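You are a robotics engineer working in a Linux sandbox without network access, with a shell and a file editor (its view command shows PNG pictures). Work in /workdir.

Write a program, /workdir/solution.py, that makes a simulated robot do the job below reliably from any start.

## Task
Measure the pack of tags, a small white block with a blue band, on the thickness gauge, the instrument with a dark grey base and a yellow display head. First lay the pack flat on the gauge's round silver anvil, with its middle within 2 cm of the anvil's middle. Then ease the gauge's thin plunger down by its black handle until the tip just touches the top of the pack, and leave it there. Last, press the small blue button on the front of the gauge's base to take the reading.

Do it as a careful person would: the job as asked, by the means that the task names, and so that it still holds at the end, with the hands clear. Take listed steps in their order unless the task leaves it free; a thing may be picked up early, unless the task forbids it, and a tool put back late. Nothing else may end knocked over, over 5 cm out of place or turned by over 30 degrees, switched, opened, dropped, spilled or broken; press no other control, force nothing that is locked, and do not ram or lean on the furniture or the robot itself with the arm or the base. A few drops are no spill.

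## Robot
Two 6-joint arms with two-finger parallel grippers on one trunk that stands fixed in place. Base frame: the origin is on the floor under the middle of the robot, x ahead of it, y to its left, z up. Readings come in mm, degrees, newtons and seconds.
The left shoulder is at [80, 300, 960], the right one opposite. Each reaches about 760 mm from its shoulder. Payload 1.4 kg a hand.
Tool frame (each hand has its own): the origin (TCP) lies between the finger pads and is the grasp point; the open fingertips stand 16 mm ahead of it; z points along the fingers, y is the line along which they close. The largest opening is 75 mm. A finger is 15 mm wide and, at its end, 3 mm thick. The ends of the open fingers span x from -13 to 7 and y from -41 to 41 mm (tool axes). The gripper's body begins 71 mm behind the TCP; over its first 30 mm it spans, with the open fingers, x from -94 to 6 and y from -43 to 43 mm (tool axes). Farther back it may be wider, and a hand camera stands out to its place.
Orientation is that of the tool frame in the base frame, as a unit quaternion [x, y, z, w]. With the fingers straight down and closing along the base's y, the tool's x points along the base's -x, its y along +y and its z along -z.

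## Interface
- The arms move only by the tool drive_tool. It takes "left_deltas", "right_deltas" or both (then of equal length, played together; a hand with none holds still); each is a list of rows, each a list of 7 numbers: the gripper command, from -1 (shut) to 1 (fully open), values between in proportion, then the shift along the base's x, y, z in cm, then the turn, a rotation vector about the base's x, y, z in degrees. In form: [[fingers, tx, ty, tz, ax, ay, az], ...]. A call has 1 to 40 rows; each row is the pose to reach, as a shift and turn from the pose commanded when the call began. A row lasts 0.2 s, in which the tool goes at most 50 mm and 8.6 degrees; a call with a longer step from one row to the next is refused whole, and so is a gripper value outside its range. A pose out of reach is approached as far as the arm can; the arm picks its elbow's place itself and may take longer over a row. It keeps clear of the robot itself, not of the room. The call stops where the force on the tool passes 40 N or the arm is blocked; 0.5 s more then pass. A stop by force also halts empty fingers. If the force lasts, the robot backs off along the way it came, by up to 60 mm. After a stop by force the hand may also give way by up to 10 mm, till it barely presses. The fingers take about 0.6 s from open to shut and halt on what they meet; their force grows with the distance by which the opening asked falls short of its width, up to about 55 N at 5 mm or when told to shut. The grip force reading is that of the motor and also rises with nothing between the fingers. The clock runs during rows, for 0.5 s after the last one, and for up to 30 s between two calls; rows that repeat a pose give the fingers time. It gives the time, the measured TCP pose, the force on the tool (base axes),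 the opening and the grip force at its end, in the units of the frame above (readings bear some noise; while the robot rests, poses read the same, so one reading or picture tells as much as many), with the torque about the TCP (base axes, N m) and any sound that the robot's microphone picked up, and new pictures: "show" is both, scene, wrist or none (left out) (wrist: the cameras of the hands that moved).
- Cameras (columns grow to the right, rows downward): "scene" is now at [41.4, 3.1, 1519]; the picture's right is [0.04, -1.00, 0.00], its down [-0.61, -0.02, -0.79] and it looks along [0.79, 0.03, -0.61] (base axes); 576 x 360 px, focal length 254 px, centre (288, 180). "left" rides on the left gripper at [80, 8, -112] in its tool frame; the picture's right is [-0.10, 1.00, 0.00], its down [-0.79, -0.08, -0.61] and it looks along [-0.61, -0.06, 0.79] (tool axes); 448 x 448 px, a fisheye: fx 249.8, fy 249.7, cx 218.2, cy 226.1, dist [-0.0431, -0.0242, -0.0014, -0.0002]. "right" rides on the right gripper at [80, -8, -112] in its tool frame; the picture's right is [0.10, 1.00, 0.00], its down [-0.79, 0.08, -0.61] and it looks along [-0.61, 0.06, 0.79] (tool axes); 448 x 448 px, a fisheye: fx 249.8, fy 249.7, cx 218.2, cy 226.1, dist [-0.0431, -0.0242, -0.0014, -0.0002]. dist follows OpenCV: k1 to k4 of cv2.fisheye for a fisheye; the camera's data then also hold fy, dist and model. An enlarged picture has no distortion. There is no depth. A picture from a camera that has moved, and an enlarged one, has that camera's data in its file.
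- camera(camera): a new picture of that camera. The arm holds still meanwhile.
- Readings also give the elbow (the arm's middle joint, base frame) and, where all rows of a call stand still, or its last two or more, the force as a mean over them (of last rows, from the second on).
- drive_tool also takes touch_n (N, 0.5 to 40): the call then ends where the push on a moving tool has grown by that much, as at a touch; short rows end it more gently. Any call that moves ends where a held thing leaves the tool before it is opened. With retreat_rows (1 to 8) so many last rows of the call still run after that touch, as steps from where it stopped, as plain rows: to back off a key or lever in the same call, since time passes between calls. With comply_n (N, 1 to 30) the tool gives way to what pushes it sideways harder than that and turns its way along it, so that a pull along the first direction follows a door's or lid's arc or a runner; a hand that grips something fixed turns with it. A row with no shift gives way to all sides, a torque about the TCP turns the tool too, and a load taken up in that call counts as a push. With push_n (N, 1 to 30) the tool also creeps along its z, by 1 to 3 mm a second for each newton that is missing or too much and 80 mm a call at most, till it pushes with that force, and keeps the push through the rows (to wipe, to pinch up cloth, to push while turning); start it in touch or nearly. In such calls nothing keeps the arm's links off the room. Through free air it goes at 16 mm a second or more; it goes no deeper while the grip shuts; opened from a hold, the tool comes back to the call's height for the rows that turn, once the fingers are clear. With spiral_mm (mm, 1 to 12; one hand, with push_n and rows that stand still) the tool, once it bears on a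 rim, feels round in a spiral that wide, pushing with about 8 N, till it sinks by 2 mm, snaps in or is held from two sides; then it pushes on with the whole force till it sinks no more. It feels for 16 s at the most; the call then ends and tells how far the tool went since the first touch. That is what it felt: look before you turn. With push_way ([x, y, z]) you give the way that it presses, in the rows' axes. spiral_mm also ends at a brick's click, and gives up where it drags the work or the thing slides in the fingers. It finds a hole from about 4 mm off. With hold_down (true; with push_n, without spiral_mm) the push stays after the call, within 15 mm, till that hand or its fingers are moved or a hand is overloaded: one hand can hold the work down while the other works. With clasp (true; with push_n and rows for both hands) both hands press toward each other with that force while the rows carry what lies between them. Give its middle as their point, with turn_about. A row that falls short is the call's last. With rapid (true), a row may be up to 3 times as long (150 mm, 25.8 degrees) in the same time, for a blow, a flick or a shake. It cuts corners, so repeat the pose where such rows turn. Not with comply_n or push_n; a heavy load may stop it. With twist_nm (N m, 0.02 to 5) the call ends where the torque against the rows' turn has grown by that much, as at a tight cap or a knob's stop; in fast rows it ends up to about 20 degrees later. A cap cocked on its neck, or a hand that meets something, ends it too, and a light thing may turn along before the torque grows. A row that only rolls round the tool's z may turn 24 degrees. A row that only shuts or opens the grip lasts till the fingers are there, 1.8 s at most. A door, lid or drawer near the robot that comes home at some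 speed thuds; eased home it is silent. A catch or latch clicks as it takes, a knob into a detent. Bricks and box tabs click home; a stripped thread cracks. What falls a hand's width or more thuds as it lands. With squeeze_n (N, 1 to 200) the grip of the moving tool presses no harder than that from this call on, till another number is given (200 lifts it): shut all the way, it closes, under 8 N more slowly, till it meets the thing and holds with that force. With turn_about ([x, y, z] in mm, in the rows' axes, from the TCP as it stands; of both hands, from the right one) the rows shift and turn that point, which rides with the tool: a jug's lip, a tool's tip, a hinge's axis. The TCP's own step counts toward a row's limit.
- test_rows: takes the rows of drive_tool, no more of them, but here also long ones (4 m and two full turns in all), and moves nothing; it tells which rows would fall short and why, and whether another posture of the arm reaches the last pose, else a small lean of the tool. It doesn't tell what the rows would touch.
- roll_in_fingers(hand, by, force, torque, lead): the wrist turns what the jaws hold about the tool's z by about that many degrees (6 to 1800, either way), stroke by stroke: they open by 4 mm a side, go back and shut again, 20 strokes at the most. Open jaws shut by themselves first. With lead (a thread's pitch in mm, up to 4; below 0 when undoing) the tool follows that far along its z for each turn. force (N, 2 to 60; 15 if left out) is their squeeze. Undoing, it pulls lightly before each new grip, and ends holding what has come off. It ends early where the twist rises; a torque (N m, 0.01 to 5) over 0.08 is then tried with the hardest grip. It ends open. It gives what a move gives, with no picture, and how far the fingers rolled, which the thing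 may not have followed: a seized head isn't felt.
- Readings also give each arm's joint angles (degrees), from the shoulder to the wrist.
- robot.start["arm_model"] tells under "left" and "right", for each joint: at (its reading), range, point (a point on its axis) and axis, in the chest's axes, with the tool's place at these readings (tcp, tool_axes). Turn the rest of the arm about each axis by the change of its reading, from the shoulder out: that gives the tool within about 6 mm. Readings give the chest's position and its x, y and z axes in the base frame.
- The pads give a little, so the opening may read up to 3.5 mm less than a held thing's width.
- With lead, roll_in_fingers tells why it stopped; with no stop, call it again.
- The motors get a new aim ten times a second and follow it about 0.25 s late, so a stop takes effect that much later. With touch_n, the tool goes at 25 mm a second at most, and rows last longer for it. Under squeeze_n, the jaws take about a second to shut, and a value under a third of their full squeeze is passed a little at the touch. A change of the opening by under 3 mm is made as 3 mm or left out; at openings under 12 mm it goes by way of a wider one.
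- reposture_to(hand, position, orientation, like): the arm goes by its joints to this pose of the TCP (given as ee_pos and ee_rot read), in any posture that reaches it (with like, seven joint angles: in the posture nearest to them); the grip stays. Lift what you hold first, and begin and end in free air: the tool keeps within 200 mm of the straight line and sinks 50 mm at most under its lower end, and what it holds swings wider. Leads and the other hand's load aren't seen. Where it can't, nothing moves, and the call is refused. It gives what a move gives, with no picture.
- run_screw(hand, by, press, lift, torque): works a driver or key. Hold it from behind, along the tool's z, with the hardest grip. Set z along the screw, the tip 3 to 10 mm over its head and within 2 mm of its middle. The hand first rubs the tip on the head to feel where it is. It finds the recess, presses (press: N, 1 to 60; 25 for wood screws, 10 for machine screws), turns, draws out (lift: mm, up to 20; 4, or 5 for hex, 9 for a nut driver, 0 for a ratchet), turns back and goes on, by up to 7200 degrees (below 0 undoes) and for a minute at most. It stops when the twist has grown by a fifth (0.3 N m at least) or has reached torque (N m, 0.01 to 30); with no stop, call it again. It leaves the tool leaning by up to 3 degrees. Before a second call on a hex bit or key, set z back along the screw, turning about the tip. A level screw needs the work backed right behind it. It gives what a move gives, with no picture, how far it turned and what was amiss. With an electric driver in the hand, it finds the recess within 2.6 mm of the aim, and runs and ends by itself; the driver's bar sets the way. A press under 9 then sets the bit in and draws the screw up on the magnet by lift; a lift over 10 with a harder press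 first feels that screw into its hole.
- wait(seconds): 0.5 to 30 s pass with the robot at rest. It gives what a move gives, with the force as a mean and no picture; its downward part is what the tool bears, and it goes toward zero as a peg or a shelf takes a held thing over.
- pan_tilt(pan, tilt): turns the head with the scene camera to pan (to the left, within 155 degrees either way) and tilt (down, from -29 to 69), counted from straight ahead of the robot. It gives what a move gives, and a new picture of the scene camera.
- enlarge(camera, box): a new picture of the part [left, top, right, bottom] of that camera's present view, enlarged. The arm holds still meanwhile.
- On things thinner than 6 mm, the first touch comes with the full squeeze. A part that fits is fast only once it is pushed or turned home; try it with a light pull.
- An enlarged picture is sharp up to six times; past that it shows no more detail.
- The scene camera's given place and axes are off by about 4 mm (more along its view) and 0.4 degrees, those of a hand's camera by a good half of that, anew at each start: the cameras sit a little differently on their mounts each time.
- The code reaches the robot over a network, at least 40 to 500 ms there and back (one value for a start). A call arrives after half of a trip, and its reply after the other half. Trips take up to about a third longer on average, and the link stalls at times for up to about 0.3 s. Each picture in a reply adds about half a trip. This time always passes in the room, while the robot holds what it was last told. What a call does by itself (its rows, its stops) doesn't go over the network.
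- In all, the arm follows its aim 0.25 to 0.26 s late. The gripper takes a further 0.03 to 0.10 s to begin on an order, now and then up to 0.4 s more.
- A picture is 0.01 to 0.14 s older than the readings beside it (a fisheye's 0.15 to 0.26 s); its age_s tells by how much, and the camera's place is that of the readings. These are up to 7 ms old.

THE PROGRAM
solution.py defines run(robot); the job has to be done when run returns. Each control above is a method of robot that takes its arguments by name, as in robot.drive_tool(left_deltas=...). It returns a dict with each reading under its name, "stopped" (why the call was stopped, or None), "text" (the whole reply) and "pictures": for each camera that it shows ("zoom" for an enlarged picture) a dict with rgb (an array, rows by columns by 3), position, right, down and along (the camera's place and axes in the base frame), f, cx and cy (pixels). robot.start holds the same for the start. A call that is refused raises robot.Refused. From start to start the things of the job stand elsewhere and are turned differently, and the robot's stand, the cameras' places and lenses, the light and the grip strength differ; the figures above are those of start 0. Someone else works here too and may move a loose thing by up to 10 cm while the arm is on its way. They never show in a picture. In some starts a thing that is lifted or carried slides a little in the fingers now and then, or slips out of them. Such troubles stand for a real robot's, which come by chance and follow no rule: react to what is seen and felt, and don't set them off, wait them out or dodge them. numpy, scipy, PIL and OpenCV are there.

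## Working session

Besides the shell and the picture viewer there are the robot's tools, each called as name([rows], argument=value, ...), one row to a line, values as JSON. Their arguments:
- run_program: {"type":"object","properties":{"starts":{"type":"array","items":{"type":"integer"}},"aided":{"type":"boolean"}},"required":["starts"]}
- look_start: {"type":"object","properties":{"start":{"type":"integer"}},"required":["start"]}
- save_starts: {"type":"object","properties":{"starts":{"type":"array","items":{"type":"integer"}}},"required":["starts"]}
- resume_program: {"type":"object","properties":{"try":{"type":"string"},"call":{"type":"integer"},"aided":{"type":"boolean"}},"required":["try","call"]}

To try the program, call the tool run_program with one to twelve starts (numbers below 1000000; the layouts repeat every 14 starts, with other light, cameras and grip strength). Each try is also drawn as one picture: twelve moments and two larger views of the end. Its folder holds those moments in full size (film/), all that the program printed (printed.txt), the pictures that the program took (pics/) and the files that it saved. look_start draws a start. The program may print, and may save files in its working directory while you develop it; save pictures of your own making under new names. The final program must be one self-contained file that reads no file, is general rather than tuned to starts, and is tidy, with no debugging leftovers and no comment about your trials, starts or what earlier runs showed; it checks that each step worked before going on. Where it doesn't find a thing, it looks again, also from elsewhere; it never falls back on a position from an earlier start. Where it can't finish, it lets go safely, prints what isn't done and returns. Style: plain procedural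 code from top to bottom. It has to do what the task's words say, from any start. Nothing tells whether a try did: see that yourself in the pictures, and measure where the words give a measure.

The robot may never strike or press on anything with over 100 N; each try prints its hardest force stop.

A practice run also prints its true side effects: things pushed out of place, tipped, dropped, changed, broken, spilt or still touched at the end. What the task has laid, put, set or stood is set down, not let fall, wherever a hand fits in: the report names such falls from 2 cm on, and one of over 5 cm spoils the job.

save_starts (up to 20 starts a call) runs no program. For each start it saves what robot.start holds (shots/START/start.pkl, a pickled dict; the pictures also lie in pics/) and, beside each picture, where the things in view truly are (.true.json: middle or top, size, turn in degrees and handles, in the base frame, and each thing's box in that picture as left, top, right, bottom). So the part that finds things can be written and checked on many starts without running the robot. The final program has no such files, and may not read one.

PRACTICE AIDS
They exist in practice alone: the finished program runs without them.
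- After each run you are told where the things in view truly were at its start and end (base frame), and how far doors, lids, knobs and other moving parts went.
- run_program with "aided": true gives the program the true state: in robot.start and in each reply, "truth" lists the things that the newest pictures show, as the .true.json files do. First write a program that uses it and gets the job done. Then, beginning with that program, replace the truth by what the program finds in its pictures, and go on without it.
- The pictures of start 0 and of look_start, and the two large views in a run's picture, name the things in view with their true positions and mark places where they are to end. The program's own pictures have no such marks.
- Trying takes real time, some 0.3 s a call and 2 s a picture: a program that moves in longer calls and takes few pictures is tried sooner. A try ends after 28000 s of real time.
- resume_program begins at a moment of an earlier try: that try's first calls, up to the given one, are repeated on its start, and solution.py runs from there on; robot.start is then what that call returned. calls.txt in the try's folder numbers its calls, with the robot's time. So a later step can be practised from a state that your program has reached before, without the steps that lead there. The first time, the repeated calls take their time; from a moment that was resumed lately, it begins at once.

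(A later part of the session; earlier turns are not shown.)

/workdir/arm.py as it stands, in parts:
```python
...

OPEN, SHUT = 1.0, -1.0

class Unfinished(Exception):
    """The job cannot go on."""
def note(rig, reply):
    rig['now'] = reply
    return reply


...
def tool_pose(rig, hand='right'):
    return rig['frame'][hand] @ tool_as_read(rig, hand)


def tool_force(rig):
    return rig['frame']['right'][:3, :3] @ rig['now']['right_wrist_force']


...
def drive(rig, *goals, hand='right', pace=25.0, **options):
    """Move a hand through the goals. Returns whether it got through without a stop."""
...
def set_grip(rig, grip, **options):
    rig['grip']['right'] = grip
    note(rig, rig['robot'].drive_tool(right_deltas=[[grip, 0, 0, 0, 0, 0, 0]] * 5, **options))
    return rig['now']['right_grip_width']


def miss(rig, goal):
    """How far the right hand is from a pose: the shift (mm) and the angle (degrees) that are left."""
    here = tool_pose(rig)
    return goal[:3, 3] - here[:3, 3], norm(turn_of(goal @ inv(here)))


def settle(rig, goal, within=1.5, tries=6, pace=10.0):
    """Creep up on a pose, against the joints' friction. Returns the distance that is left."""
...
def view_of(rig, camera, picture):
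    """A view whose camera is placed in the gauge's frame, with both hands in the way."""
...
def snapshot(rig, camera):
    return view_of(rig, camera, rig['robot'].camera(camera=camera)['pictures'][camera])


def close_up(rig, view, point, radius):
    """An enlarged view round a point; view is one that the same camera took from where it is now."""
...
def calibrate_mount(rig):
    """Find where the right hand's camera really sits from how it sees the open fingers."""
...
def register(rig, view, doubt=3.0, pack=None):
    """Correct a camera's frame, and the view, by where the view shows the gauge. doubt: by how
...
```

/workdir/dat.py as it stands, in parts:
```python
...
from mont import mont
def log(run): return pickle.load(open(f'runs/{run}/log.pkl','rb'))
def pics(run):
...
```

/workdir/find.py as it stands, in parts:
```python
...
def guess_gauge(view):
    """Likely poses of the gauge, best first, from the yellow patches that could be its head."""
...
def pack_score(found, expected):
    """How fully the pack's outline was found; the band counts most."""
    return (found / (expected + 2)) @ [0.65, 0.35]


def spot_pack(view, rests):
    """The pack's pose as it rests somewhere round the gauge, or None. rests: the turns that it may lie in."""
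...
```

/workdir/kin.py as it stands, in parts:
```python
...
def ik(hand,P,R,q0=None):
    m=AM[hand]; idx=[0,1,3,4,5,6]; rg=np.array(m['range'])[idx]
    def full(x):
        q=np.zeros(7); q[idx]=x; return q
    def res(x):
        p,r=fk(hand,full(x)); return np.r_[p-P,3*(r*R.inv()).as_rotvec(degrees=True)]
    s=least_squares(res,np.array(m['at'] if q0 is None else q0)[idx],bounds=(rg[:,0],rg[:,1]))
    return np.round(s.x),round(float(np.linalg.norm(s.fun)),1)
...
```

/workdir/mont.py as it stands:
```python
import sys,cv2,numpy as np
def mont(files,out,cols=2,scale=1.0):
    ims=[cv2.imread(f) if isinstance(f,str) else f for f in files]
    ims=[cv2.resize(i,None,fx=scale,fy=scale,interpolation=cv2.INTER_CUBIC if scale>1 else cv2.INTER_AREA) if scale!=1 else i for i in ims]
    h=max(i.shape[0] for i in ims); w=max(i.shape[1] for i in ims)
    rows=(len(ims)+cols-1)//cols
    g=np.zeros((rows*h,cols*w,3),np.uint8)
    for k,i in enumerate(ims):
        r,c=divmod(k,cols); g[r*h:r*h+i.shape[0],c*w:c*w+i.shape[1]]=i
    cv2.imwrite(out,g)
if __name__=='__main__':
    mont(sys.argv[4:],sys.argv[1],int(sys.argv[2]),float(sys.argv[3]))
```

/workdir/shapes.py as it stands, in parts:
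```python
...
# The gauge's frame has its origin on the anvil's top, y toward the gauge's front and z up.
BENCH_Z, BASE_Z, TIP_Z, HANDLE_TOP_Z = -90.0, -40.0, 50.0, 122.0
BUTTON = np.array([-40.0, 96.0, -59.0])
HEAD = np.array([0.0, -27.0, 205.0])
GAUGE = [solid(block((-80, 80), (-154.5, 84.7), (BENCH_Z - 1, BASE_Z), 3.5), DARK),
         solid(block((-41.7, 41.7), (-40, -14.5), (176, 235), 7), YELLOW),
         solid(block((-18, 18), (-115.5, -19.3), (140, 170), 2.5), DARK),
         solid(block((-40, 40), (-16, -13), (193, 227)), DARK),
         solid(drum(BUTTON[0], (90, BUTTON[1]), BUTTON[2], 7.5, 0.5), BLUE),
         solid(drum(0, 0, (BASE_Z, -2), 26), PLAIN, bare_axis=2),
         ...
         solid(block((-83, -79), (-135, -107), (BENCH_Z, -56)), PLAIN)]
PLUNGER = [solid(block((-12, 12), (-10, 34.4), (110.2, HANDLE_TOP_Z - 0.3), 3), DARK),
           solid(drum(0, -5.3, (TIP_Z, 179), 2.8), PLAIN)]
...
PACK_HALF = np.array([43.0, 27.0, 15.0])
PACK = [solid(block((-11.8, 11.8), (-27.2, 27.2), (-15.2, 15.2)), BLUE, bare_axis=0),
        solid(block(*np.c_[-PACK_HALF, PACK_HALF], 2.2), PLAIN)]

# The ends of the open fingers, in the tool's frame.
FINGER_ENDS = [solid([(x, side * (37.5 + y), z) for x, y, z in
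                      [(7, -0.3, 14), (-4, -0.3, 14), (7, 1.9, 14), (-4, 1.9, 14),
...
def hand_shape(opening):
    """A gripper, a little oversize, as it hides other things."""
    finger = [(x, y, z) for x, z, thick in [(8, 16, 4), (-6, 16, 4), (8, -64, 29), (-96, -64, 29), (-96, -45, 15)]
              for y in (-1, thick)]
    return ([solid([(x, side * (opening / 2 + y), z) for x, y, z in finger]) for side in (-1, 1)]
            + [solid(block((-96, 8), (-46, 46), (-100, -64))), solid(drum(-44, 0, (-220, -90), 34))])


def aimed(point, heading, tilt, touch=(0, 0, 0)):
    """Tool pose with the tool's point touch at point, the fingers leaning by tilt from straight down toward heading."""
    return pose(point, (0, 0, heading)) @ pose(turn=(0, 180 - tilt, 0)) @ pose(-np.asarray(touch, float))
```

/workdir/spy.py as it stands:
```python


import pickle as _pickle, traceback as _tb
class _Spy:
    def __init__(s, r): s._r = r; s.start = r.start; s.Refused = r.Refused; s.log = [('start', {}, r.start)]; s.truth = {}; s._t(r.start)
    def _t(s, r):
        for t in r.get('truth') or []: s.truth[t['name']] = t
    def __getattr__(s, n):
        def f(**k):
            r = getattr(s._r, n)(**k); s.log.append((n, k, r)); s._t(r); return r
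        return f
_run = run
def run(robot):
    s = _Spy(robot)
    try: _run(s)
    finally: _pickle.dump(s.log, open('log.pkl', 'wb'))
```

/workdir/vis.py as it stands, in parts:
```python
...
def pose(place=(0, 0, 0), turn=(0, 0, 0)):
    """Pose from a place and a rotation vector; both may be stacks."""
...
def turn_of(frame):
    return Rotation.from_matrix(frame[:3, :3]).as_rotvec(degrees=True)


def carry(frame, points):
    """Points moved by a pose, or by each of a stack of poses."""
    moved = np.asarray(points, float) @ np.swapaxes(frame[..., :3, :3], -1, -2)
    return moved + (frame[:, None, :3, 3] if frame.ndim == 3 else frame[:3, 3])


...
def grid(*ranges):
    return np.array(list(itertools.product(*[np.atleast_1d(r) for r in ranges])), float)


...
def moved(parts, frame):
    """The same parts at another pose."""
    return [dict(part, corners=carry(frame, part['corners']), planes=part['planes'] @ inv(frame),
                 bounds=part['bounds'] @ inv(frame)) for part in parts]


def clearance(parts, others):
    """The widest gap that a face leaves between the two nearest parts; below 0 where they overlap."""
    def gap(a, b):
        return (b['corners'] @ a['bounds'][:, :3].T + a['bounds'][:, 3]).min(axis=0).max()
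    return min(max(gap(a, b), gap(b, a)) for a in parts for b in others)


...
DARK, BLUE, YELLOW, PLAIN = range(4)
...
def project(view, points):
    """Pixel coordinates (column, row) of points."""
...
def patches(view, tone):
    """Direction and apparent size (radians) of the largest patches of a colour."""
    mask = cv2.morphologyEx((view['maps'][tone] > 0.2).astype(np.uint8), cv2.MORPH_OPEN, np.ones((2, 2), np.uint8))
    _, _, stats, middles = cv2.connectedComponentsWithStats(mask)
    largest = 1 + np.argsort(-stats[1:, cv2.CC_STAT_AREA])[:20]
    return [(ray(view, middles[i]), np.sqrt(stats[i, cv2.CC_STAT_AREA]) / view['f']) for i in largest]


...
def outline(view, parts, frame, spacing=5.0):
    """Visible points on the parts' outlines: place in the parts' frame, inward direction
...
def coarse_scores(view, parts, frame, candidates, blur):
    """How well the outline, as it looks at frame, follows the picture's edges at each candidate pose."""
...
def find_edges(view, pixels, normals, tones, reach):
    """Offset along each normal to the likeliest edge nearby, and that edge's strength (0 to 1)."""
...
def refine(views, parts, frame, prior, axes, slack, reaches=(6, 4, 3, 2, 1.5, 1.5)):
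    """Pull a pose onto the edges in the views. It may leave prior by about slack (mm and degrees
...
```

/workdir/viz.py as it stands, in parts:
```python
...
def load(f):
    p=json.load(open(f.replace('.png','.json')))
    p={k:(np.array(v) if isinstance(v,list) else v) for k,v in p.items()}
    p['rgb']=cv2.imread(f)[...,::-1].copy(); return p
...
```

```bash
cd /workdir; cat >> find.py <<'E'


def find_gauge(rig):
    """Look round with the head until the gauge is found, and take its frame for all planning."""
    slack = [30, 30, 30, 0.4, 0.4, 8]
    for pan in (-12, 20, -45, 55):
        reply = note(rig, rig['robot'].pan_tilt(pan=pan, tilt=45))
        view = view_of(rig, 'scene', reply['pictures']['scene'])
        for guess in guess_gauge(view)[:3]:
            guess = refine([view], GAUGE, guess, guess, guess, slack, (4, 4, 3, 3, 2, 1.5))[0]
            zoom = close_up(rig, view, carry(guess, (0, -30, 60)), 230)
            gauge, found, expected = refine([zoom], GAUGE, guess, guess, guess, slack, (8, 8, 6, 6, 4, 3, 2, 1.5, 1.5))
            print('  gauge', round(found.sum()), expected.sum(), np.round(gauge[:3, 3], 1), np.round(turn_of(gauge), 1))  # DEV
            if found.sum() > max(60, 0.45 * expected.sum()):
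                rig['frame'] = {camera: inv(gauge) for camera in CAMERAS}
                return
    raise Unfinished('the gauge was not found')


def front_view(rig, pack=None, doubt=1.5):
    """The gauge close up from its front, as the left hand's camera sees it."""
    view = close_up(rig, rig['front'], np.array([-15.0, 0, 70]), 175)
    register(rig, view, doubt, pack)
    return view


def hand_view(rig, pack=None, doubt=3.0):
    """What the right hand's camera sees; this also corrects where that hand is taken to be."""
    view = snapshot(rig, 'right')
    register(rig, view, doubt, pack)
    return view


def search_views(rig):
    """Views of the bench round the gauge, one after another and from different places."""
    scene = snapshot(rig, 'scene')
    yield close_up(rig, scene, np.array([-30.0, 130, -70]), 190)
    yield hand_view(rig)
    yield snapshot(rig, 'left')
    for place in ((-30, 320, -70), (130, 130, -70), (-30, -90, -70)):
        yield close_up(rig, scene, np.array(place, float), 190)


def find_pack(rig):
    for lookout in LOOKOUTS:
        travel(rig, lookout)
        for view in search_views(rig):
            for rests in ([FLAT], [ON_SIDE, ON_END]):
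                pack = spot_pack(view, rests)
                if pack is not None:
                    return pack
    raise Unfinished('the pack was not found')


def measure_pack(views, expected, slack):
    """The pack's pose near where it is expected, or None. It may have shifted along and turned
    about its own axes by about slack."""
    slack = np.asarray(slack, float)
    guesses = []
    for pitch in np.arange(-2, 3) * slack[4] if slack[4] > 3 else [0]:
        frame = expected @ pose(turn=(0, pitch, 0))
        steps = [np.arange(-2 * s, 2 * s + 1, 3) if s > 3 else 0 for s in slack[:3]]
        candidates = frame @ pose(grid(*steps))
        scores = sum(coarse_scores(view, PACK, frame, candidates, 3) for view in views)
        guesses.append((scores.max(), candidates[np.argmax(scores)]))
    fits = [refine(views, PACK, frame, expected, expected, slack)
            for _, frame in sorted(guesses, key=lambda guess: -guess[0])[:3]]
    frame, found, count = max(fits, key=lambda fit: pack_score(*fit[1:]))
    print('  meas', np.round(found), count, round(pack_score(found, count), 2), np.round(frame[:3, 3], 1), np.round(turn_of(frame), 1), 'diff', np.round((inv(expected) @ frame)[:3, 3], 1), np.round(turn_of(inv(expected) @ frame), 1))  # DEV
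    return frame if pack_score(found, count) > 0.45 else None


def plunger_travel(views):
    """How far down the plunger stands, or None."""
    candidates = pose(grid(0, 0, -np.arange(0, TIP_Z + 1, 1.5)))
    scores = sum(coarse_scores(view, PLUNGER, candidates[len(candidates) // 3], candidates, 2) for view in views)
    start = candidates[np.argmax(scores)]
    frame, found, expected = refine(views, PLUNGER, start, start, start, [1, 1, 4, 0.1, 0.1, 0.1], (3, 2, 1.5, 1.5))
    print('  plunger', np.round(found), expected, np.round(frame[:3, 3], 1))  # DEV
    return -frame[2, 3] if found[0] > max(5, 0.45 * expected[0]) else None
E
cat > job.py <<'E'


# ---------------------------------------------------------------- the job

def take_up_posts(rig):
    """Put the left hand's camera in front of the gauge, and tie both hands' cameras to the gauge."""
    left = tool_pose(rig, 'left')
    drive(rig, aimed(left[:3, 3] + [0, 0, 130], -20, 35), LEFT_POST, hand='left')
    rig['front'] = snapshot(rig, 'left')
    if not register(rig, rig['front'], 9):
        raise Unfinished('the left camera does not see the gauge')
    front_view(rig, doubt=3)
    for lookout in LOOKOUTS:
        travel(rig, lookout)
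        if register(rig, snapshot(rig, 'right'), 9):
            return
    raise Unfinished('the right camera does not see the gauge')


def travel(rig, goal):
    """Take the right hand to a pose, at a height that clears the gauge's base."""
    here = tool_pose(rig)
    way = [pose((0, 0, max(0, 10 - p[2, 3]))) @ p for p in (here, goal)]
    if not drive(rig, *way, goal):
        raise Unfinished('the right hand was stopped on its way')


def levelled(pack):
    """The pose of a pack that lies flat, with z up and x pointing away from the robot."""
    heading = np.degrees(np.arctan2(pack[1, 0], pack[0, 0]))
    return pose(pack[:3, 3], (0, 0, (heading + 90) % 180 - 90))


def holding(rig):
    return abs(rig['now']['right_grip_width'] - 2 * PACK_HALF[1]) < 5


def pick_pack(rig, pack):
    """Take the pack by its near end. Returns its pose in the tool's frame, or None."""
    pack = levelled(pack)
    stand_offs = [(-55, 0, 75), (-15, 0, 42)]
    stage = 0
    for _ in range(8):
        goal = pack @ pose(stand_offs[stage]) @ GRASP
        if stage == 0:
            travel(rig, goal)
        else:
            drive(rig, goal, pace=15)
            settle(rig, goal, within=3, tries=3)
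        seen = spot_pack(hand_view(rig), [FLAT])
        if seen is None:
            return None
        shift, pack = norm(seen[:3, 3] - pack[:3, 3]), levelled(seen)
        stage = stage + 1 if shift < 20 else 0
        if stage == len(stand_offs):
            break
    else:
        return None
    dev(rig, 'clear', clearance(moved(hand_shape(75), pack @ GRASP), GAUGE))  # DEV
    settle(rig, pack @ pose((-4, 0, 16)) @ GRASP, within=3, tries=3)
    dev(rig, 'pre', miss(rig, pack @ pose((-4, 0, 16)) @ GRASP))  # DEV
    settle(rig, pack @ GRASP, within=2, pace=6)
    dev(rig, 'at', miss(rig, pack @ GRASP))  # DEV
    set_grip(rig, SHUT, squeeze_n=PACK_SQUEEZE)
    dev(rig, 'shut', miss(rig, pack @ GRASP))  # DEV
    if not holding(rig):
        return None
    tool = tool_pose(rig)
    beside = inv(pack) @ tool
    return inv(aimed(beside[:3, 3] * [1, 0, 1], 0, np.degrees(np.arctan2(beside[0, 2], -beside[2, 2]))))


def check_held(rig, held):
    """Where the pack sits in the fingers now, or None if it has left them."""
    if not holding(rig):
        return None
    hand_view(rig, tool_pose(rig) @ held)
    expected = tool_pose(rig) @ held
    pack = measure_pack([front_view(rig, expected)], expected, [8, 0.5, 8, 0.5, 8, 0.5])
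    dev(rig, 'held')  # DEV
    return None if pack is None else inv(tool_pose(rig)) @ pack


def put_on_anvil(rig, held):
    """Carry the pack in from the gauge's front, between anvil and plunger, and set it down."""
    pack = tool_pose(rig) @ held
    lifted = pose((0, 0, max(12, -8 - pack[2, 3]))) @ pack
    drive(rig, lifted @ inv(held), pace=12)
    dev(rig, 'lifted')  # DEV
    drive(rig, pose((-25, 95, -3)) @ inv(held), pose((-25, 72, 25)) @ inv(held), pace=15)
    for place, within in (((-15, 68, 25), 3), ((REST_X, 32, 24), 3), ((REST_X, 0, 22), 2.5), ((REST_X, 0, 15.5), 1.5)):
        held = check_held(rig, held)
        if held is None:
            return
        goal = pose(place) @ inv(held)
        drive(rig, goal, pace=6)
        dev(rig, 'went', miss(rig, goal))  # DEV
        settle(rig, goal, within, pace=5)
        dev(rig, 'settled', miss(rig, goal), clearance(moved(hand_shape(54), tool_pose(rig)), GAUGE[1:4] + PLUNGER))  # DEV
    check_held(rig, held)
    open_gently(rig, OPEN)
    dev(rig, 'opened')  # DEV
    tool = tool_pose(rig)
    drive(rig, pose((-40, 0, 5)) @ tool, pose((-90, 10, 30)) @ tool, pace=12)


def lay_pack(rig):
    for _ in range(6):
        pack = find_pack(rig)
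        held = pick_pack(rig, pack)
        if held is not None:
            put_on_anvil(rig, held)
            pack = measure_pack([hand_view(rig), front_view(rig)], pose((REST_X, 0, PACK_HALF[2])), [8, 8, 2, 2, 2, 8])
            dev(rig, 'laid')  # DEV
            if pack is not None and norm(pack[:2, 3]) < 15:
                return pack
        raise Unfinished('dev stop')  # DEV
    raise Unfinished('the pack is not on the anvil')


def handle_pose(travel, back=0.0):
    """The right hand on its side, one finger over and one under the plunger's handle."""
    return aimed((-4, 22, HANDLE_Z - travel), -20, 90, (0, 0, back)) @ pose(turn=(0, 0, 90))


def lower_plunger(rig, pack):
    """The plunger drops when it is left alone, so its handle is held until the tip rests on the pack."""
    rig['grip']['right'] = HANDLE_GRIP
    drive(rig, handle_pose(0, 110))
    dev(rig, 'plunger', plunger_travel([hand_view(rig, pack, 5), front_view(rig, pack)]))  # DEV
    for back in (50, 20, 0):
        drive(rig, handle_pose(-1, back), pace=10)
        hand_view(rig, pack)
        settle(rig, handle_pose(-1, back), within=3 if back else 2)
        dev(rig, 'handle', miss(rig, handle_pose(-1, back)))  # DEV
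    width = set_grip(rig, SHUT, squeeze_n=HANDLE_SQUEEZE)
    top = tool_pose(rig)[2, 3]
    for _ in range(14):
        drive(rig, pose((0, 0, -4)) @ tool_pose(rig), pace=1, show='wrist')
        dev(rig, 'down', top - tool_pose(rig)[2, 3])  # DEV
    open_gently(rig, HANDLE_GRIP)
    here = tool_pose(rig)
    drive(rig, here @ pose((0, 0, -50)), here @ pose((0, 0, -110)), pace=12)
    dev(rig, 'plunger', plunger_travel([hand_view(rig, pack), front_view(rig, pack)]))  # DEV


def button_pose(off):
    return aimed(BUTTON + [0, off, 0], -22, 50, (-2, -2.5, 13))


def press_button(rig, pack):
    rig['grip']['right'] = SHUT
    drive(rig, aimed((-130, 120, 60), -22, 50), pose((-30, 0, 35)) @ button_pose(35))
    close_up(rig, rig['front'], HEAD, 60)  # DEV
    hand_view(rig, pack, 5)
    for off in (22, 8):
        drive(rig, button_pose(off), pace=10)
        hand_view(rig, pack)
        settle(rig, button_pose(off), within=2)
        dev(rig, 'button', miss(rig, button_pose(off)))  # DEV
    for _ in range(12):
        drive(rig, button_pose(-5), pace=4, show='wrist')
        dev(rig, 'press', miss(rig, button_pose(0)))  # DEV
        if 'click' in rig['now']['text']:
            break
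    settle(rig, button_pose(35), within=12)
    dev(rig, 'off', miss(rig, button_pose(35)))  # DEV
    close_up(rig, rig['front'], HEAD, 60)  # DEV


def run(robot):
    rig = dict(robot=robot, now=robot.start, grip=dict(left=OPEN, right=OPEN),
               frame={camera: np.eye(4) for camera in CAMERAS}, mount={camera: np.eye(4) for camera in CAMERAS})
    try:
        calibrate_mount(rig)
        drive(rig, aimed(tool_pose(rig)[:3, 3] + [-30, -40, 70], 0, 35))
        find_gauge(rig)
        take_up_posts(rig)
        pack = lay_pack(rig)
        lower_plunger(rig, pack)
        press_button(rig, pack)
        travel(rig, LOOKOUTS[0])
    except Unfinished as trouble:
        print('Not done:', trouble)
E
python3 - <<'E'
s=open('/workdir/shapes.py').read()
s=s.replace("BENCH_Z, BASE_Z, TIP_Z, HANDLE_TOP_Z = -90.0, -40.0, 50.0, 122.0","BENCH_Z, BASE_Z, TIP_Z, HANDLE_Z = -90.0, -40.0, 50.0, 116.0")
s=s.replace("(110.2, HANDLE_TOP_Z - 0.3)","(HANDLE_Z - 5.8, HANDLE_Z + 5.8)")
s=s.replace("\n# The ends of the open","FLAT, ON_SIDE, ON_END = (0, 0, 0), (90, 0, 0), (0, 90, 0)\n\n# The ends of the open")
s+='''

# The hand's camera hangs under the leaning hand and the fingers' backs rise above it. Only a grip near
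# the pack's end, at this lean, clears both the bench and the plunger's handle.
GRASP = aimed((-36, 0, 5), 0, 53)
REST_X = -6.0
LEFT_POST = aimed((-160, 520, 70), -68, 58, (80, 8, -112))
LOOKOUTS = [aimed((-220, -20, 70), 0, 50), aimed((-170, 230, 90), -20, 40)]
'''
open('/workdir/shapes.py','w').write(s)
s=open('/workdir/arm.py').read()
s=s.replace("OPEN, SHUT = 1.0, -1.0","CAMERAS = ('scene', 'left', 'right')\nOPEN, HANDLE_GRIP, SHUT = 1.0, 0.3, -1.0\nPACK_SQUEEZE, HANDLE_SQUEEZE = 18, 10")
s=s.replace('''def miss(rig''','''def open_gently(rig, grip):
    """Open the right hand slowly at first, so that what it held is not let fall."""
    steps = np.linspace(rig['now']['right_grip_width'] / 37.5 - 1, grip, 9)[1:]
    rig['grip']['right'] = grip
    note(rig, rig['robot'].drive_tool(right_deltas=[[float(step), 0, 0, 0, 0, 0, 0] for step in [*steps, grip]]))


def miss(rig''')
open('/workdir/arm.py','w').write(s)
s=open('/workdir/spy.py').read()
s=s.replace("_run = run",'''np.set_printoptions(precision=1, suppress=True, linewidth=220)
def dev(rig, tag, *a):
    r = rig['robot']; t = r.truth; n = rig['now']; x = ''
    if 'thickness gauge anvil' in t and 'blank tag pack' in t:
        p = t['blank tag pack']
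        x = f"| pack {np.array(p['centre']) - t['thickness gauge anvil']['top']} {p['yaw']} {p['tilt']} pl {t.get('thickness gauge plunger', {}).get('now')} bt {t.get('thickness gauge read button', {}).get('now')}"
    fm = lambda v: ' '.join(fm(u) for u in v) if isinstance(v, tuple) else f'{v:.1f}' if isinstance(v, float) else str(v)
    print(f'#{len(r.log) - 1}', tag, fm(a), 'F', tool_force(rig), 'w', n['right_grip_width'], n['stopped'] or '', [l[:90] for l in n['text'].split('\\n') if 'heard' in l or 'reach' in l] or '', x)
_run = run''')
open('/workdir/spy.py','w').write(s)
E
cat > mk.sh <<'E'
cat vis.py shapes.py arm.py find.py job.py spy.py > solution.py
E
sh mk.sh; cat > /tmp/k.py <<'E'
import sys; sys.path.insert(0,'/workdir')
exec(open('vis.py').read()); exec(open('shapes.py').read())
from kin import *
def IK(hand,T,q0=None): return ik(hand,T[:3,3],Rot.from_matrix(T[:3,:3]),q0)
for a in ([620,-175],[620,-275],[670,-175],[670,-275]):
    A=pose(a+[950]); print(a,IK('left',A@LEFT_POST),[IK('right',A@l) for l in LOOKOUTS],IK('right',A@aimed(BUTTON,-22,50,(-2,-2.5,13))))
    for p in ((-130,144),(-130,317),(77,217),(40,290),(-23,317),(77,140)):
        print('    ',p,[IK('right',A@pose([*p,-75])@pose(o)@GRASP) for o in ((0,0,0),(-55,0,75))])
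E
python3 /tmp/k.py
```

```text
[620, -175] (array([ -3.,  21.,  80.,  52.,  37., -58.]), 0.0) [(array([ 24., -14., 119.,  27., 108.,  16.]), 0.0), (array([ 50.,  55.,  14.,  88., 127.,  61.]), 19.5)] (array([ 32.,  45.,  70.,  30., 128.,  42.]), 0.0)
     (-130, 144) [(array([ 43.,  24., 111.,   0., 123.,  29.]), 0.0), (array([ 49.,  10., 111.,  18., 127.,  35.]), 0.0)]
     (-130, 317) [(array([ 57.,  54.,  58.,  32., 132.,  43.]), 0.0), (array([ 62.,  46.,  56.,  46., 135.,  49.]), 0.0)]
     (77, 217) [(array([ 35.,  79.,  14.,  36., 116.,  21.]), 12.8), (array([ 38.,  69.,  14.,  50., 119.,  25.]), 0.1)]
     (40, 290) [(array([ 42.,  80.,  14.,  34., 121.,  25.]), 24.3), (array([ 46.,  71.,  14.,  48., 124.,  30.]), 13.8)]
     (-23, 317) [(array([ 48.,  79.,  14.,  43., 126.,  32.]), 10.9), (array([ 52.,  69.,  14.,  56., 129.,  37.]), 5.2)]
     (77, 140) [(array([ 28.,  62.,  46.,  22., 112.,  18.]), 0.0), (array([ 31.,  45.,  61.,  26., 114.,  20.]), 0.0)]
[620, -275] (array([ 11.,  19.,  85.,  35.,  45., -39.]), 0.0) [(array([  1., -19., 123.,  26.,  91.,   1.]), 0.0), (array([ 41.,  32.,  54.,  73., 124.,  54.]), 0.0)] (array([ 21.,  33.,  91.,  15., 122.,  31.]), 0.0)
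     (-130, 144) [(array([ 30.,  13., 129., -10., 114.,  19.]), 0.0), (array([ 36.,  -5., 128.,  10., 118.,  24.]), 0.0)]
     (-130, 317) [(array([ 50.,  35.,  94.,  11., 128.,  36.]), 0.0), (array([ 56.,  23.,  93.,  27., 131.,  41.]), 0.0)]
     (77, 217) [(array([ 26.,  58.,  54.,  18., 111.,  16.]), 0.0), (array([ 29.,  41.,  67.,  22., 113.,  18.]), 0.0)]
     (40, 290) [(array([ 35.,  61.,  49.,  23., 117.,  22.]), 0.0), (array([ 38.,  45.,  61.,  29., 119.,  25.]), 0.0)]
     (-23, 317) [(array([ 41.,  51.,  67.,  18., 122.,  28.]), 0.0), (array([ 45.,  37.,  72.,  27., 125.,  31.]), 0.0)]
     (77, 140) [(array([ 18.,  50.,  70.,   9., 105.,  11.]), 0.0), (array([ 21.,  33.,  81.,  15., 106.,  13.]), 0.0)]
[670, -175] (array([ -3.,  34.,  61.,  58.,  37., -57.]), 0.0) [(array([ 20.,  -4., 111.,  25., 105.,  13.]), 0.0), (array([ 46.,  57.,  14.,  79., 126.,  54.]), 33.0)] (array([ 29.,  57.,  48.,  38., 127.,  39.]), 0.0)
     (-130, 144) [(array([ 39.,  31., 101.,   2., 120.,  26.]), 0.0), (array([ 44.,  17., 103.,  16., 123.,  30.]), 0.0)]
     (-130, 317) [(array([ 53.,  64.,  40.,  37., 129.,  38.]), 0.0), (array([ 57.,  53.,  43.,  48., 132.,  43.]), 0.0)]
     (77, 217) [(array([ 32.,  82.,  14.,  26., 113.,  17.]), 38.9), (array([ 35.,  72.,  14.,  40., 116.,  20.]), 21.8)]
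     (40, 290) [(array([ 39.,  82.,  14.,  25., 117.,  21.]), 47.9), (array([ 42.,  73.,  14.,  39., 121.,  24.]), 32.9)]
     (-23, 317) [(array([ 45.,  81.,  14.,  33., 122.,  27.]), 30.4), (array([ 48.,  71.,  14.,  47., 126.,  31.]), 20.6)]
     (77, 140) [(array([ 26.,  80.,  14.,  32., 110.,  15.]), 14.2), (array([ 28.,  63.,  27.,  40., 112.,  18.]), 0.0)]
[670, -275] (array([ 10.,  31.,  67.,  42.,  44., -41.]), 0.0) [(array([  1.,  -8., 115.,  23.,  91.,   1.]), 0.0), (array([ 37.,  48.,  26.,  82., 123.,  50.]), 0.0)] (array([ 19.,  44.,  73.,  21., 120.,  29.]), 0.0)
     (-130, 144) [(array([ 27.,  21., 118.,  -8., 111.,  17.]), 0.0), (array([ 31.,   3., 120.,   8., 114.,  20.]), 0.0)]
     (-130, 317) [(array([ 45.,  41.,  83.,  13., 125.,  31.]), 0.0), (array([ 50.,  29.,  85.,  26., 128.,  36.]), 0.0)]
     (77, 217) [(array([ 24.,  79.,  14.,  34., 109.,  14.]), 7.9), (array([ 26.,  56.,  41.,  33., 111.,  17.]), 0.0)]
     (40, 290) [(array([ 32.,  79.,  14.,  36., 114.,  20.]), 9.9), (array([ 35.,  61.,  32.,  40., 117.,  23.]), 0.0)]
     (-23, 317) [(array([ 38.,  63.,  44.,  27., 119.,  25.]), 0.0), (array([ 41.,  47.,  56.,  32., 122.,  28.]), 0.0)]
     (77, 140) [(array([ 17.,  65.,  41.,  22., 103.,  10.]), 0.0), (array([ 19.,  45.,  61.,  22., 105.,  11.]), 0.0)]
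```

run_program(starts=[6], aided=true)

```text
start 6: the program ran to its end; ended at 23 s after 16 calls; force stops 0; side effects: none; picture: runs/008_start6/film.png
truly, at the start (base frame, mm): blank tag pack middle [561.0, 42.0, 875.0], turned -180.0 degrees; thickness gauge anvil top [620.0, -175.0, 950.0], turned 90.0 degrees; thickness gauge plunger middle [620.0, -166.0, 1066.0], slid to 0.1 (shut 0.0, open 50.0); thickness gauge read button middle [580.0, -83.0, 891.0], slid to -0.0 (shut 0.0, open 3.0); tool unit top drawer middle [700.0, 139.0, 728.0], slid to 0.0 (shut 0.0, open 408.0); chip tray middle [770.0, -363.0, 864.0], turned 175.0 degrees; spray bottle middle [771.0, -433.0, 995.0], turned 180.0 degrees; wafer carrier middle [790.0, -173.0, 867.0], turned 170.0 degrees
truly, at the end (base frame, mm): blank tag pack middle [561.0, 42.0, 875.0], turned -180.0 degrees; thickness gauge anvil top [620.0, -175.0, 950.0], turned 90.0 degrees; thickness gauge plunger middle [620.0, -166.0, 1066.0], slid to 0.1 (shut 0.0, open 50.0); thickness gauge read button middle [580.0, -83.0, 891.0], slid to -0.0 (shut 0.0, open 3.0); tool unit top drawer middle [700.0, 139.0, 728.0], slid to 0.0 (shut 0.0, open 408.0); wafer tweezers middle [820.0, -37.0, 864.0], turned 110.0 degrees; wafer carrier middle [790.0, -173.0, 867.0], turned 170.0 degrees; tool unit third drawer middle [700.0, 142.0, 574.0], slid to 0.0 (shut 0.0, open 408.0)
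truly, parts that move: thickness gauge plunger slides from 0 (shut) to 50 (open) mm: 0.1 at the start, 0.1 to 0.1 on the way, 0.1 at the end; thickness gauge read button slides from 0 (shut) to 3 (open) mm: -0 at the start, -0 to -0 on the way, -0 at the end; tool unit top drawer slides from 0 (shut) to 408 (open) mm: 0 at the start, 0 to 0 on the way, 0 at the end; tool unit third drawer slides from 0 (shut) to 408 (open) mm: 0 at the start, 0 to 0 on the way, 0 at the end
  gauge 246 303.0 [ 629.2 -176.8  939.9] [-0.3 -0.   0.1]
  reg left 100 140 [ -0.1   7.7 -24.8] [-1.2  1.5  1.3]
  reg left 261 368 [ 0.5 -2.9 -0. ] [ 0.6  0.4 -0.1]
  reg right 156 190 [ 2.7 -1.3 -5.9] [-1.3  2.2  0.1]
  pack scene [27. 29.] [37. 45.] 0.66 (array([-60.2, 218.6, -75.1]), array([  -0. ,    0.2, -179.4]))
  reg right 127 164 [ -2.5   1.5 -11.5] [-0.4 -0.8  0.1]
  pack right [19. 26.] [26. 40.] 0.66 (array([-62.3, 218.8, -74.6]), array([ 0.1, -0.2,  1.1]))
  reg right 81 120 [-1.   1.3 -0.4] [ 0.  -0.2 -0.1]
  pack right [ 5. 13.] [29. 38.] 0.21 (array([-20.3,  77.1, -73.3]), array([ 0. , -0.1, 32.6]))
Not done: dev stop
```

```bash
cd /workdir; cat > rv.py <<'E'
# montage of a run's pictures: python3 rv.py rundir cols scale first last
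import sys,glob
from mont import *
d,cols,sc=sys.argv[1],int(sys.argv[2]),float(sys.argv[3]); F=sorted(glob.glob(glob.glob('runs/'+d+'*')[0]+'/pics/*.png'))
sel=eval('F['+sys.argv[4]+']') if ':' in sys.argv[4] else [F[int(i)] for i in sys.argv[4].split(',')]
ims=[]
for f in sel:
    im=cv2.imread(f); 
    if im.shape[1]!=448: im=cv2.resize(im,(448,round(im.shape[0]*448/im.shape[1])),interpolation=cv2.INTER_AREA)
    if 'scene' not in f and 'R' in sys.argv[5:]: im=np.ascontiguousarray(im[::-1,::-1])
    cv2.putText(im,f.split('/')[-1][:-4],(4,16),0,.55,(255,0,255),2); ims.append(im)
mont(ims,'m.png',cols,sc); print(len(F))
E
python3 rv.py 008 4 1 -8: R
```

```text
13
```

View /workdir/m.png

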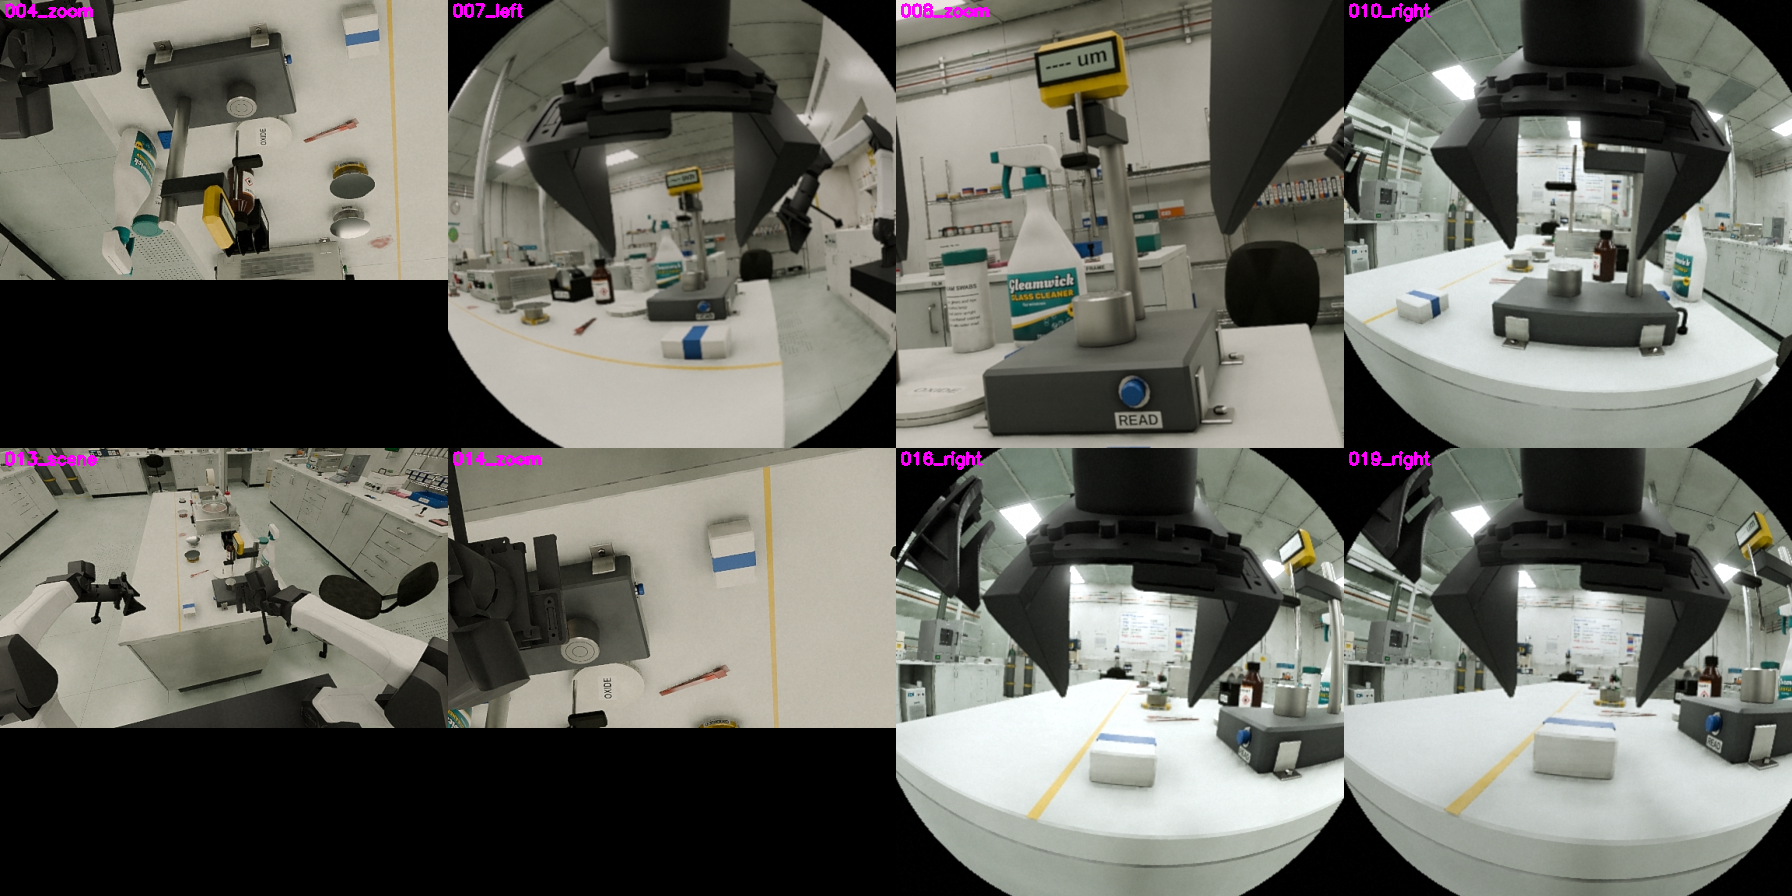

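```bash
cd /workdir; cat > replay.py <<'E'
# replays a run's log through the present sources; collects overlays of the fits
import pickle,glob,sys,time
from mont import mont
for f in ('vis','shapes','arm','find','job'): exec(open(f+'.py').read())
exec(open('spy.py').read().split('_run = run')[0])
def draw(view,parts,frame,txt=None,s=1.0,crop=None):
    im=np.ascontiguousarray(view['rgb'][...,::-1]); o=np.zeros(2)
    if crop is not None and frame is not None:
        c=project(view,frame[:3,3]); h=max(20,int(view['f']*crop/norm(frame[:3,3]-view['camera'][:3,3])))
        o=np.maximum(np.rint(c-h),0).astype(int); im=im[o[1]:o[1]+2*h,o[0]:o[0]+2*h]; s=448/(2*h)
    else: s=448/im.shape[1]
    im=cv2.resize(im,None,fx=s,fy=s,interpolation=cv2.INTER_CUBIC)
    if frame is not None:
        pts,n,t,_=outline(view,parts,frame,4); px=project(view,carry(frame,pts))
        if len(px):
            off,st=find_edges(view,px,n,t,1.5)
            for p,f_,q in zip(px,off,st):
                cv2.circle(im,tuple(np.rint(((p-o+.5)*s-.5)*16).astype(int)),16,(0,255,0) if abs(f_)<1.2 and q>.4 else (0,0,255),-1,cv2.LINE_AA,4)
    if view['source']!='scene': im=np.ascontiguousarray(im[::-1,::-1])
    if txt: cv2.putText(im,txt,(4,16),0,.55,(255,0,255),2)
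    return im
class End(Exception): pass
class Mock:
    Refused=End
    def __init__(s,L): s.L=L; s.i=0; s.start=L[0][2]
    def __getattr__(s,n):
        def f(**k):
            j=s.i+1
            while j<len(s.L) and s.L[j][0]!=n and s.L[j][0]=='drive_tool': j+=1
            if j>=len(s.L): raise End()
            if s.L[j][0]!=n:
                if n=='drive_tool': return [l for l in s.L[:j] if 'right_ee_pos' in l[2]][-1][2]
                raise End(f'{j} {n} {s.L[j][0]}')
            s.i=j; return s.L[j][2]
        return f
CALLS=[]
def hook(name):
    fn=globals()[name]
    def g(*a,**k):
        r=fn(*a,**k); CALLS.append((name,SP._r.i,a,r)); return r
    globals()[name]=g
for n_ in ('spot_pack','measure_pack','register','plunger_travel'): hook(n_)
def replay(d):
    global SP
    L=pickle.load(open(glob.glob('runs/'+d+'*')[0]+'/log.pkl','rb')); SP=_Spy(Mock(L)); CALLS.clear()
    try: run(SP)
    except End as e: print('end',e)
    return L
E
cat > t3.py <<'E'
exec(open('replay.py').read())
replay('008'); ims=[]
for n,i,a,r in CALLS:
    if n=='spot_pack':
        v=a[0]; fr=r if r is not None else pose((-60,218,-75)); ims.append(draw(v,PACK,fr,str(i),crop=75))
        print([np.round(v['maps'][1][tuple(np.rint(project(v,carry(fr,(0,0,15)))).astype(int)[::-1])],2)],[(round(s*v['f'])) for d,s in patches(v,BLUE)])
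    if n=='register' and a[1]['source']=='right': ims.append(draw(a[1],GAUGE,np.eye(4),str(i)))
mont(ims,'m.png',3,1.2)
E
python3 t3.py
```

```text
  gauge 246 303.0 [ 629.2 -176.8  939.9] [-0.3 -0.   0.1]
  reg left 100 140 [ -0.1   7.7 -24.8] [-1.2  1.5  1.3]
  reg left 261 368 [ 0.5 -2.9 -0. ] [ 0.6  0.4 -0.1]
  reg right 156 190 [ 2.7 -1.3 -5.9] [-1.3  2.2  0.1]
  pack scene [27. 29.] [37. 45.] 0.66 (array([-60.2, 218.6, -75.1]), array([  -0. ,    0.2, -179.4]))
  reg right 127 164 [ -2.5   1.5 -11.5] [-0.4 -0.8  0.1]
  pack right [19. 26.] [26. 40.] 0.66 (array([-62.3, 218.8, -74.6]), array([ 0.1, -0.2,  1.1]))
  reg right 81 120 [-1.   1.3 -0.4] [ 0.  -0.2 -0.1]
  pack right [ 5. 13.] [29. 38.] 0.21 (array([-20.3,  77.1, -73.3]), array([ 0. , -0.1, 32.6]))
Not done: dev stop
[np.float32(0.45)] [32, 9, 8, 3]
[np.float32(0.2)] [10, 10, 7, 6, 6, 6, 3, 2, 2]
[np.float32(0.17)] [12, 9, 8, 7, 6, 5, 5, 2]
```

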